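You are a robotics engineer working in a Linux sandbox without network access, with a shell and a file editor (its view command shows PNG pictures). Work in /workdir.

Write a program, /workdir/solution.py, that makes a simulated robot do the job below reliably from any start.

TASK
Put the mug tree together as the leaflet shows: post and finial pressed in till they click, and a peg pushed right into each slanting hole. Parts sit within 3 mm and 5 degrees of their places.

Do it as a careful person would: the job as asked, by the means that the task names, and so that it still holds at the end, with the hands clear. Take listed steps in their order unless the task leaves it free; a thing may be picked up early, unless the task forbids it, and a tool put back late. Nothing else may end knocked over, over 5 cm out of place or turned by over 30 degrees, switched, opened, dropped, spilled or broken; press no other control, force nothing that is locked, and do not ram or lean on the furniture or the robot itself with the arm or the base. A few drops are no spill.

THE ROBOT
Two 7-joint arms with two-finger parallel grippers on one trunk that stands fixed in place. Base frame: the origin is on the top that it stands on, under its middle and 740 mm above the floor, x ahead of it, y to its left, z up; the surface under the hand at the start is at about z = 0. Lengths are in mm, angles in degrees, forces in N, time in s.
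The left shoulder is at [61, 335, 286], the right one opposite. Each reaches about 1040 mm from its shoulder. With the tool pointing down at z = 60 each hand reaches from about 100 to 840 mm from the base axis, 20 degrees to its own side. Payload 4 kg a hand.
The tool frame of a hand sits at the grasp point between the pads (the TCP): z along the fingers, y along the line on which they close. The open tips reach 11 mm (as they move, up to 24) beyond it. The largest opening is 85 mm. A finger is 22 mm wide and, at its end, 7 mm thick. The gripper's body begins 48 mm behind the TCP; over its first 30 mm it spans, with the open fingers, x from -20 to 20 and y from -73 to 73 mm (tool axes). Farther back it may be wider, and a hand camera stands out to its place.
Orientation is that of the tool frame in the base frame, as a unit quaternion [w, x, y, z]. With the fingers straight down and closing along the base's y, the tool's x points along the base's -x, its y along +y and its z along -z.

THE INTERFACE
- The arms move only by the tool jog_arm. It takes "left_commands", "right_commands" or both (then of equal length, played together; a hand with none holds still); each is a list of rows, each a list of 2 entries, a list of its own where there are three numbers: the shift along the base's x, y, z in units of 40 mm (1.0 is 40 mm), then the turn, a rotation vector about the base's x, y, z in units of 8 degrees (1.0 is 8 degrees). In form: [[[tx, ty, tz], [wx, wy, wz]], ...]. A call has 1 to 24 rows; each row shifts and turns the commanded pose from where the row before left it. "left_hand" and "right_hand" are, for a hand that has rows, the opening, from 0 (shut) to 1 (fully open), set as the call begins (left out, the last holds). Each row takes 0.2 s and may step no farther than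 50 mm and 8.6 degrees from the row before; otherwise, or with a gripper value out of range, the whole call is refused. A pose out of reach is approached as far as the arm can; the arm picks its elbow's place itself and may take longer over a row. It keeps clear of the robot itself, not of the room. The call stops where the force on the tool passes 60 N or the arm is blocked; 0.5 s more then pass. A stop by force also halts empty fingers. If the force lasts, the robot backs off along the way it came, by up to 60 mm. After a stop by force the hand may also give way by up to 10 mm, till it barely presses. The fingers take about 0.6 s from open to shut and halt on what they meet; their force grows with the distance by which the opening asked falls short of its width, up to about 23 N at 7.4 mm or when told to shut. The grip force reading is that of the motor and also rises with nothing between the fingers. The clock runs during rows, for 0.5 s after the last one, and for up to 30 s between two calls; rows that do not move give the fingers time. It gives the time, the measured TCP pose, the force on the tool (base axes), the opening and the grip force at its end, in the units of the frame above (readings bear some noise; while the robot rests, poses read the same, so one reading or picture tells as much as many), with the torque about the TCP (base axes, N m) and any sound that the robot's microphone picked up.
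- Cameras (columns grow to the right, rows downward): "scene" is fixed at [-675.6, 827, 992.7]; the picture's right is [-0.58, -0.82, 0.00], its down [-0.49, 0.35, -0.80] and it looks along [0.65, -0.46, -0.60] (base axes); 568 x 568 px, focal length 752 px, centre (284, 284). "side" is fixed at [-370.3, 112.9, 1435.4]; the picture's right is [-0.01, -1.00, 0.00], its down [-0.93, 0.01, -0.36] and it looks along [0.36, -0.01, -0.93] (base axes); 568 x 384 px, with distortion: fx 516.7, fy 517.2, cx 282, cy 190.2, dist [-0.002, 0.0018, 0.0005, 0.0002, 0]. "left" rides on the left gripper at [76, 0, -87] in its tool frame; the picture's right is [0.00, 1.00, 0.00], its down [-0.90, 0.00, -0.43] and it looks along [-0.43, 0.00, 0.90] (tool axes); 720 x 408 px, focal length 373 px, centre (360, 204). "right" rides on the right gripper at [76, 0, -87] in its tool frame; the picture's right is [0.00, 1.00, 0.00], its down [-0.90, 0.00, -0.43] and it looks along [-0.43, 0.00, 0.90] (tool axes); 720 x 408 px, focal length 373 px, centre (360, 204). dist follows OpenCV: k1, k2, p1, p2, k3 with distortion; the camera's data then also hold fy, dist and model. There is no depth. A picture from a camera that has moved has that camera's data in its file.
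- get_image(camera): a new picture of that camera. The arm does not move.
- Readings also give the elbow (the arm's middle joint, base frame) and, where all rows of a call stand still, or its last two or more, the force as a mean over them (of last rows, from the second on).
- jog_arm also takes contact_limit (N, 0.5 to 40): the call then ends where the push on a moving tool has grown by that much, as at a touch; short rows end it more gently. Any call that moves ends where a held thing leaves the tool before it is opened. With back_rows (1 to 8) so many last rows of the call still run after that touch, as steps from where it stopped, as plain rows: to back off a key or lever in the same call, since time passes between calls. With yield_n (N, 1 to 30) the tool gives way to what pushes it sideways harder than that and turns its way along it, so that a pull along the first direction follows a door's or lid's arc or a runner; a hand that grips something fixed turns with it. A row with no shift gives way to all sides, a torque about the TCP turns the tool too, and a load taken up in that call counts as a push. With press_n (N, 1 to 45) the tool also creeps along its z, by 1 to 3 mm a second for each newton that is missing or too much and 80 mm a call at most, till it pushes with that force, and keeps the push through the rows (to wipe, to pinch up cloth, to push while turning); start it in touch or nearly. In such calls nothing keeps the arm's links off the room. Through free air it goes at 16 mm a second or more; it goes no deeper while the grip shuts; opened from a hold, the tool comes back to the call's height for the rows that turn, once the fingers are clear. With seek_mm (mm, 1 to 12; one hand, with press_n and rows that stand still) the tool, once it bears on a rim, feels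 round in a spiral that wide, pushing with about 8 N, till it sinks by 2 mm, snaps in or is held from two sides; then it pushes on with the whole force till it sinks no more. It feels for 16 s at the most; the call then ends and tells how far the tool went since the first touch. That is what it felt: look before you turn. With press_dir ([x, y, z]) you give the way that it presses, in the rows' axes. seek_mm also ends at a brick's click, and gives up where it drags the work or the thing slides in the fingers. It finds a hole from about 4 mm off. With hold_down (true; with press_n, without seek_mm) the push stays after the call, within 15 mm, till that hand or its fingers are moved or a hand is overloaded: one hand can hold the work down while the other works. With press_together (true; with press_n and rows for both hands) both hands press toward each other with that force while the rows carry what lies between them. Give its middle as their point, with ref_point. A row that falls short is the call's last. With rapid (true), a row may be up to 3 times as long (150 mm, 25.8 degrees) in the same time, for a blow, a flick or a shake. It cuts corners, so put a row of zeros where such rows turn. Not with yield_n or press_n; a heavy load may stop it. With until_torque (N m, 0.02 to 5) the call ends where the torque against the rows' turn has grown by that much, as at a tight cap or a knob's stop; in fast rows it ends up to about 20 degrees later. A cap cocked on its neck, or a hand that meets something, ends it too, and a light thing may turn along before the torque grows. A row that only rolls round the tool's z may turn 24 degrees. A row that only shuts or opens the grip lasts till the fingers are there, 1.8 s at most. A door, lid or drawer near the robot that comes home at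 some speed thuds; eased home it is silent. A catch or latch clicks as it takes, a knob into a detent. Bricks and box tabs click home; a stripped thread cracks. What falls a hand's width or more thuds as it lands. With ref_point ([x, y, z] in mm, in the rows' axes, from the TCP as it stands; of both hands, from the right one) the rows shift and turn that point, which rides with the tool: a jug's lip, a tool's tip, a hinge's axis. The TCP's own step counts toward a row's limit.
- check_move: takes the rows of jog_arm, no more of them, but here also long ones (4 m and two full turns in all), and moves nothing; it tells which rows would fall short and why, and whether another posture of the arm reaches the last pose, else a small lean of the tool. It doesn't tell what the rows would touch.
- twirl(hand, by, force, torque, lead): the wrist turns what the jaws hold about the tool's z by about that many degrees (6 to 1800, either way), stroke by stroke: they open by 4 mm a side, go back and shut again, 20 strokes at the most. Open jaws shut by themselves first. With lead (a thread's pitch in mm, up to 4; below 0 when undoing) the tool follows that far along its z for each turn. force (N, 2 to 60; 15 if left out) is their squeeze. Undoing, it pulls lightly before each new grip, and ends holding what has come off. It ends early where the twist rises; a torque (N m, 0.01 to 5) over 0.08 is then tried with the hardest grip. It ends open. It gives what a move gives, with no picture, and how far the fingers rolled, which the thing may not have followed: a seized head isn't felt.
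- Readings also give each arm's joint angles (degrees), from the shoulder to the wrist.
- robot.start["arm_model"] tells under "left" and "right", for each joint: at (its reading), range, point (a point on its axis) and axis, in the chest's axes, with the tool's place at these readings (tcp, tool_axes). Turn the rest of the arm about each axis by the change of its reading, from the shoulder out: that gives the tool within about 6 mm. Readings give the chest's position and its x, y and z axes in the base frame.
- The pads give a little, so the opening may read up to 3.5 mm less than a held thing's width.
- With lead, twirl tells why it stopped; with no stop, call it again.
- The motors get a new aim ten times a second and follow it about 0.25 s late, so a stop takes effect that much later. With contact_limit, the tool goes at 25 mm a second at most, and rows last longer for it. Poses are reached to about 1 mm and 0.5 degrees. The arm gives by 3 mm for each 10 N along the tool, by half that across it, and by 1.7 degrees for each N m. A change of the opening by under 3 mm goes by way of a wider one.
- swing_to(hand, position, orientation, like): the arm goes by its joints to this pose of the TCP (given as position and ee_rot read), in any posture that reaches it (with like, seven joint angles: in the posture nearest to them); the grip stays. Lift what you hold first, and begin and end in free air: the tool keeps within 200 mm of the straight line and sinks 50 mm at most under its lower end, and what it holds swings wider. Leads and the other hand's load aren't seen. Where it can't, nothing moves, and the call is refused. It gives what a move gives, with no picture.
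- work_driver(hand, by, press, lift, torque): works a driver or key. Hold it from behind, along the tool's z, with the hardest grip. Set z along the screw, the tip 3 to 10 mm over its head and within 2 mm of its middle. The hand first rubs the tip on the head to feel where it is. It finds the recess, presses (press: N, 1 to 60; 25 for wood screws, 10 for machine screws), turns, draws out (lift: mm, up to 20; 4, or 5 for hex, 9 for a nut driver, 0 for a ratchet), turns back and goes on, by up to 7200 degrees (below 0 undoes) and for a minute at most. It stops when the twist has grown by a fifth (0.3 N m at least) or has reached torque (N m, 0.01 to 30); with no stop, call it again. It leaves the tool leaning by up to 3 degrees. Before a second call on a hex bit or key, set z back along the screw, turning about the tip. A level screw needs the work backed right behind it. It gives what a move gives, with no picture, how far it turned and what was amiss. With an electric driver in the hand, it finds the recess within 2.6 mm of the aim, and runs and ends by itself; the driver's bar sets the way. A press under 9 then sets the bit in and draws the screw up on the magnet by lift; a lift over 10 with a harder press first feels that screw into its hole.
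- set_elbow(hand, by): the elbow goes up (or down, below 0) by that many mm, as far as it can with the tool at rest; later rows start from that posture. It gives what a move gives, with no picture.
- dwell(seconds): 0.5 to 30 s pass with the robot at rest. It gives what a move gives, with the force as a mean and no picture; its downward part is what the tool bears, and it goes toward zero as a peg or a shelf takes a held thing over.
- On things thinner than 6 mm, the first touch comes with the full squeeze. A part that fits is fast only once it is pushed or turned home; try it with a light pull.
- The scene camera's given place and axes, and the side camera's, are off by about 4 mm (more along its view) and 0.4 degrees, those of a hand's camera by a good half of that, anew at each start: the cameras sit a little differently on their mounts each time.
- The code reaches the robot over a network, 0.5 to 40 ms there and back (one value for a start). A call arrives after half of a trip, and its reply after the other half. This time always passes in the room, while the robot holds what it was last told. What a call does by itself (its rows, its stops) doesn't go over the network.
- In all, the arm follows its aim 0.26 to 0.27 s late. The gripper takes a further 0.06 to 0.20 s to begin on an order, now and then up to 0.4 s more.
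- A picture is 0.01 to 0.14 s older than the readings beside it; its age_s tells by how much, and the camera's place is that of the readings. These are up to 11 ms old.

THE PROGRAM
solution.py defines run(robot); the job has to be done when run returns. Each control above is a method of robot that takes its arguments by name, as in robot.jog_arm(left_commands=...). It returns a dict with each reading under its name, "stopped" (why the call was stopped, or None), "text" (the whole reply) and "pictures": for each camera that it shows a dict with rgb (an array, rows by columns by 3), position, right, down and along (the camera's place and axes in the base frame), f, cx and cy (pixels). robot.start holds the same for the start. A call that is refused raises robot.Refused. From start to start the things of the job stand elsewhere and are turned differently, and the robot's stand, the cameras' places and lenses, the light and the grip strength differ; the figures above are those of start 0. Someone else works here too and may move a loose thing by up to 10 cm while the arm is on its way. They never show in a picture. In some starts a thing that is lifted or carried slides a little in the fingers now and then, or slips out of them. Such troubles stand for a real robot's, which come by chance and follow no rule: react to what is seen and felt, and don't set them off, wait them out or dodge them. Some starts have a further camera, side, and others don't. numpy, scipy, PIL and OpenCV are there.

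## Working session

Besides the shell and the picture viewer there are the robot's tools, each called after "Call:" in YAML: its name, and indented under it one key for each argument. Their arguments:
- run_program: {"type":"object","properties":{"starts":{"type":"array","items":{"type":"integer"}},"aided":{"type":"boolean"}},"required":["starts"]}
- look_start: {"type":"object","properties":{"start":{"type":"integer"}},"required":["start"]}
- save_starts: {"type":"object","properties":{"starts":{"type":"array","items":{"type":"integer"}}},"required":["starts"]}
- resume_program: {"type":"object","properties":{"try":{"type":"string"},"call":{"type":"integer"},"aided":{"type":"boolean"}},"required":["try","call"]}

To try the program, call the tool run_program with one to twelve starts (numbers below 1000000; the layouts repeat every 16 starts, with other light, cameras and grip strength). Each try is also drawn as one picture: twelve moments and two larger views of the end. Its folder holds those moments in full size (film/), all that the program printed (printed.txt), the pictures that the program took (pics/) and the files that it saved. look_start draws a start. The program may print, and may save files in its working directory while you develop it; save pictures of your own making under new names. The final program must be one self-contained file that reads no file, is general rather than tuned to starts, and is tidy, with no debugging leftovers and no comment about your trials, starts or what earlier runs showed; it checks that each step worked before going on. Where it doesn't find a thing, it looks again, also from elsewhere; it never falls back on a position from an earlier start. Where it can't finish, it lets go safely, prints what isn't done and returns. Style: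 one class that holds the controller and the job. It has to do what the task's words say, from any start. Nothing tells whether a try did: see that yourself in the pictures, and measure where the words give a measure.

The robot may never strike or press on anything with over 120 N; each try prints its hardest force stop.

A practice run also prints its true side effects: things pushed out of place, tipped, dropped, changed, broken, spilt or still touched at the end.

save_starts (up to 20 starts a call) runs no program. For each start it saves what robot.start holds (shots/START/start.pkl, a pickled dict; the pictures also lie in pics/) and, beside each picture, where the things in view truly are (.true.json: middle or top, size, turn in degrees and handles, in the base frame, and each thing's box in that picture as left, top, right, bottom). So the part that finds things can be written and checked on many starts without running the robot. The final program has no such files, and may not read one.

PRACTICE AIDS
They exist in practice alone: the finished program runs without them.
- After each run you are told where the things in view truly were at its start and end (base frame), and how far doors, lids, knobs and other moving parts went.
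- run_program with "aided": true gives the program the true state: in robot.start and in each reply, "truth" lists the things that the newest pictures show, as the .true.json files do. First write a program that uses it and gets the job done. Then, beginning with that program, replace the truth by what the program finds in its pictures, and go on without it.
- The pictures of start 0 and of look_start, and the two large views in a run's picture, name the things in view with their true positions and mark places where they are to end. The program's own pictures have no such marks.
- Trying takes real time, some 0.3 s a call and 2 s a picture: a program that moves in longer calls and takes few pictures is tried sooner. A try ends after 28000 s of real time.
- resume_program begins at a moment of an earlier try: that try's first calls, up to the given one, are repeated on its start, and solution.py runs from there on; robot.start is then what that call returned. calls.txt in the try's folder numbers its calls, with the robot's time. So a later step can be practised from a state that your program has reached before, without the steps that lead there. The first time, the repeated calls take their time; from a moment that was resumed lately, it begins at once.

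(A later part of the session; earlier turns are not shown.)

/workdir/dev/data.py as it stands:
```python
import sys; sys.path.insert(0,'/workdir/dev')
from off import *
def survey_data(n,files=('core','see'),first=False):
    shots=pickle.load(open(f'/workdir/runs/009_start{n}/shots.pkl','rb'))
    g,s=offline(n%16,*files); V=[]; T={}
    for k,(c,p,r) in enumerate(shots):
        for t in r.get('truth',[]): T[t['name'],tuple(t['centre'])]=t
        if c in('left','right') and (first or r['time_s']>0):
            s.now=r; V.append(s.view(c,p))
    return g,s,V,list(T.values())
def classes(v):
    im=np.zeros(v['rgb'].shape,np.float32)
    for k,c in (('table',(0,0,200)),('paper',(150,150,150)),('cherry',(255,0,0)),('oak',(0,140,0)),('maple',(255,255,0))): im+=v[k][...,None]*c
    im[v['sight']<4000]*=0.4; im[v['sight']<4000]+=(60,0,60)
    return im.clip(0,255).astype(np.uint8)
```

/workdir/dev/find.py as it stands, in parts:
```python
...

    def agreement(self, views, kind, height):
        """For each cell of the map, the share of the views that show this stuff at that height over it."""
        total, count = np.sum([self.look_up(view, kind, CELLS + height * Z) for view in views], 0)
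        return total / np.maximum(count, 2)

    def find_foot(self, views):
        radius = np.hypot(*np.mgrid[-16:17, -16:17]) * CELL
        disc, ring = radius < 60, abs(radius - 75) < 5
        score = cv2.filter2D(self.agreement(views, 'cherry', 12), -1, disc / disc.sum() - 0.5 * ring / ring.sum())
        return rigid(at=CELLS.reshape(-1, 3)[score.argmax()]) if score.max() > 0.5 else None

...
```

View /workdir/v/m.png

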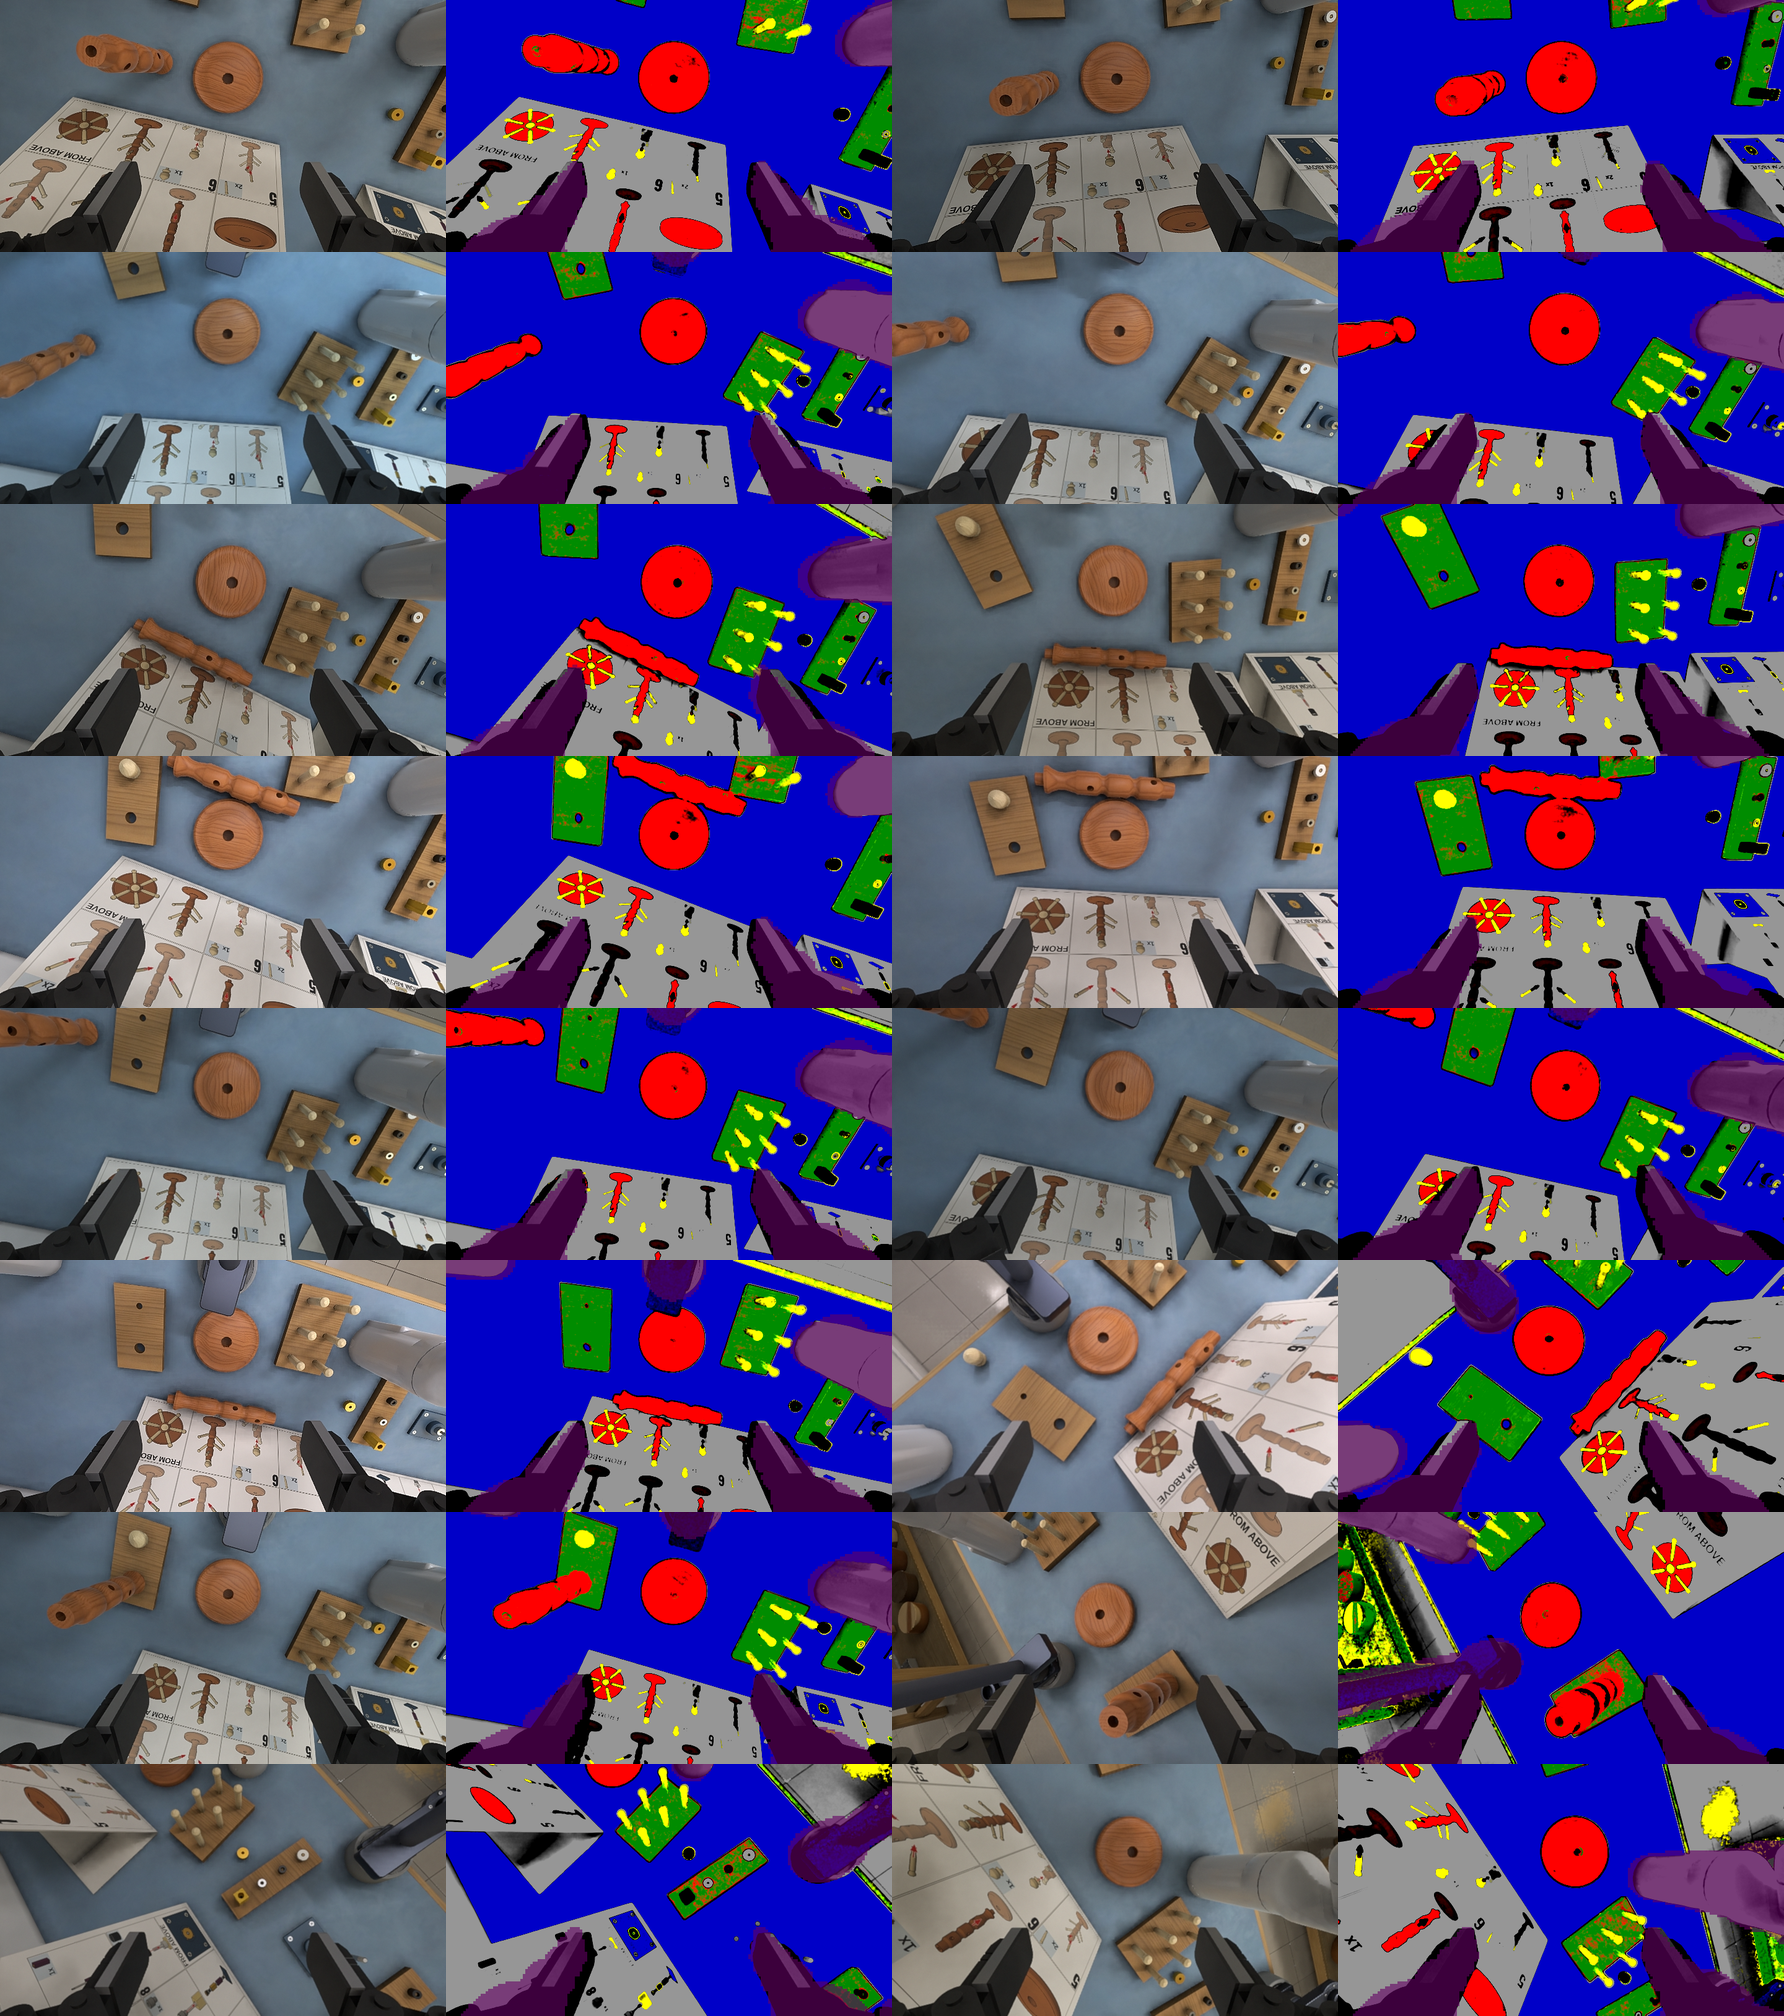

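```bash
cd /workdir && python3 - <<'E'
t=open('dev/find.py').read()
t=t.replace("def agreement(self, views, kind, height):","def agreement(self, views, kind, height, least=2):").replace("np.maximum(count, 2)","np.maximum(count, least)").replace("'cherry', 12)","'cherry', 12, 1)")
open('dev/find.py','w').write(t)
E
python3 t18.py 17 19 21 25 30 47 | tail -18
```

```text
  chart 2.524409770965576 [np.float64(-645.0), np.float64(-975.0), np.float64(-1025.0)]
  tree post 5 2.5914065837860107
     0.65 [ -3.26 -38.87   4.45] 0 2
     0.51 [-10.09 -95.47 -95.54] 0 88
     0.45 [ -7.75 -89.96 -97.61] 0 90
  finial 5 1.8956167697906494
     1.43 [-0.57 -0.74  0.98] 0 0
     1.21 [-3.77 -8.89 -8.8 ] 0 99
     1.2 [-2.17 -5.74 -4.39] 0 86
  maple peg 10 3.293113946914673
     1.17 [-1.46 -0.11  0.34] 0 0
     1.15 [-1.46  0.32  0.41] 0 0
     1.15 [-0.62  0.47  0.26] 0 0
     1.09 [-0.71  0.1   0.6 ] 0 0
     1.07 [-1.5  -0.2   0.32] 0 0
     1.02 [-1.82  0.47  0.54] 0 0
     0.49 [ -49.22 -512.88  -22.73] 0 92
     0.42 [ -59.01 -514.09  -31.78] 0 85
```

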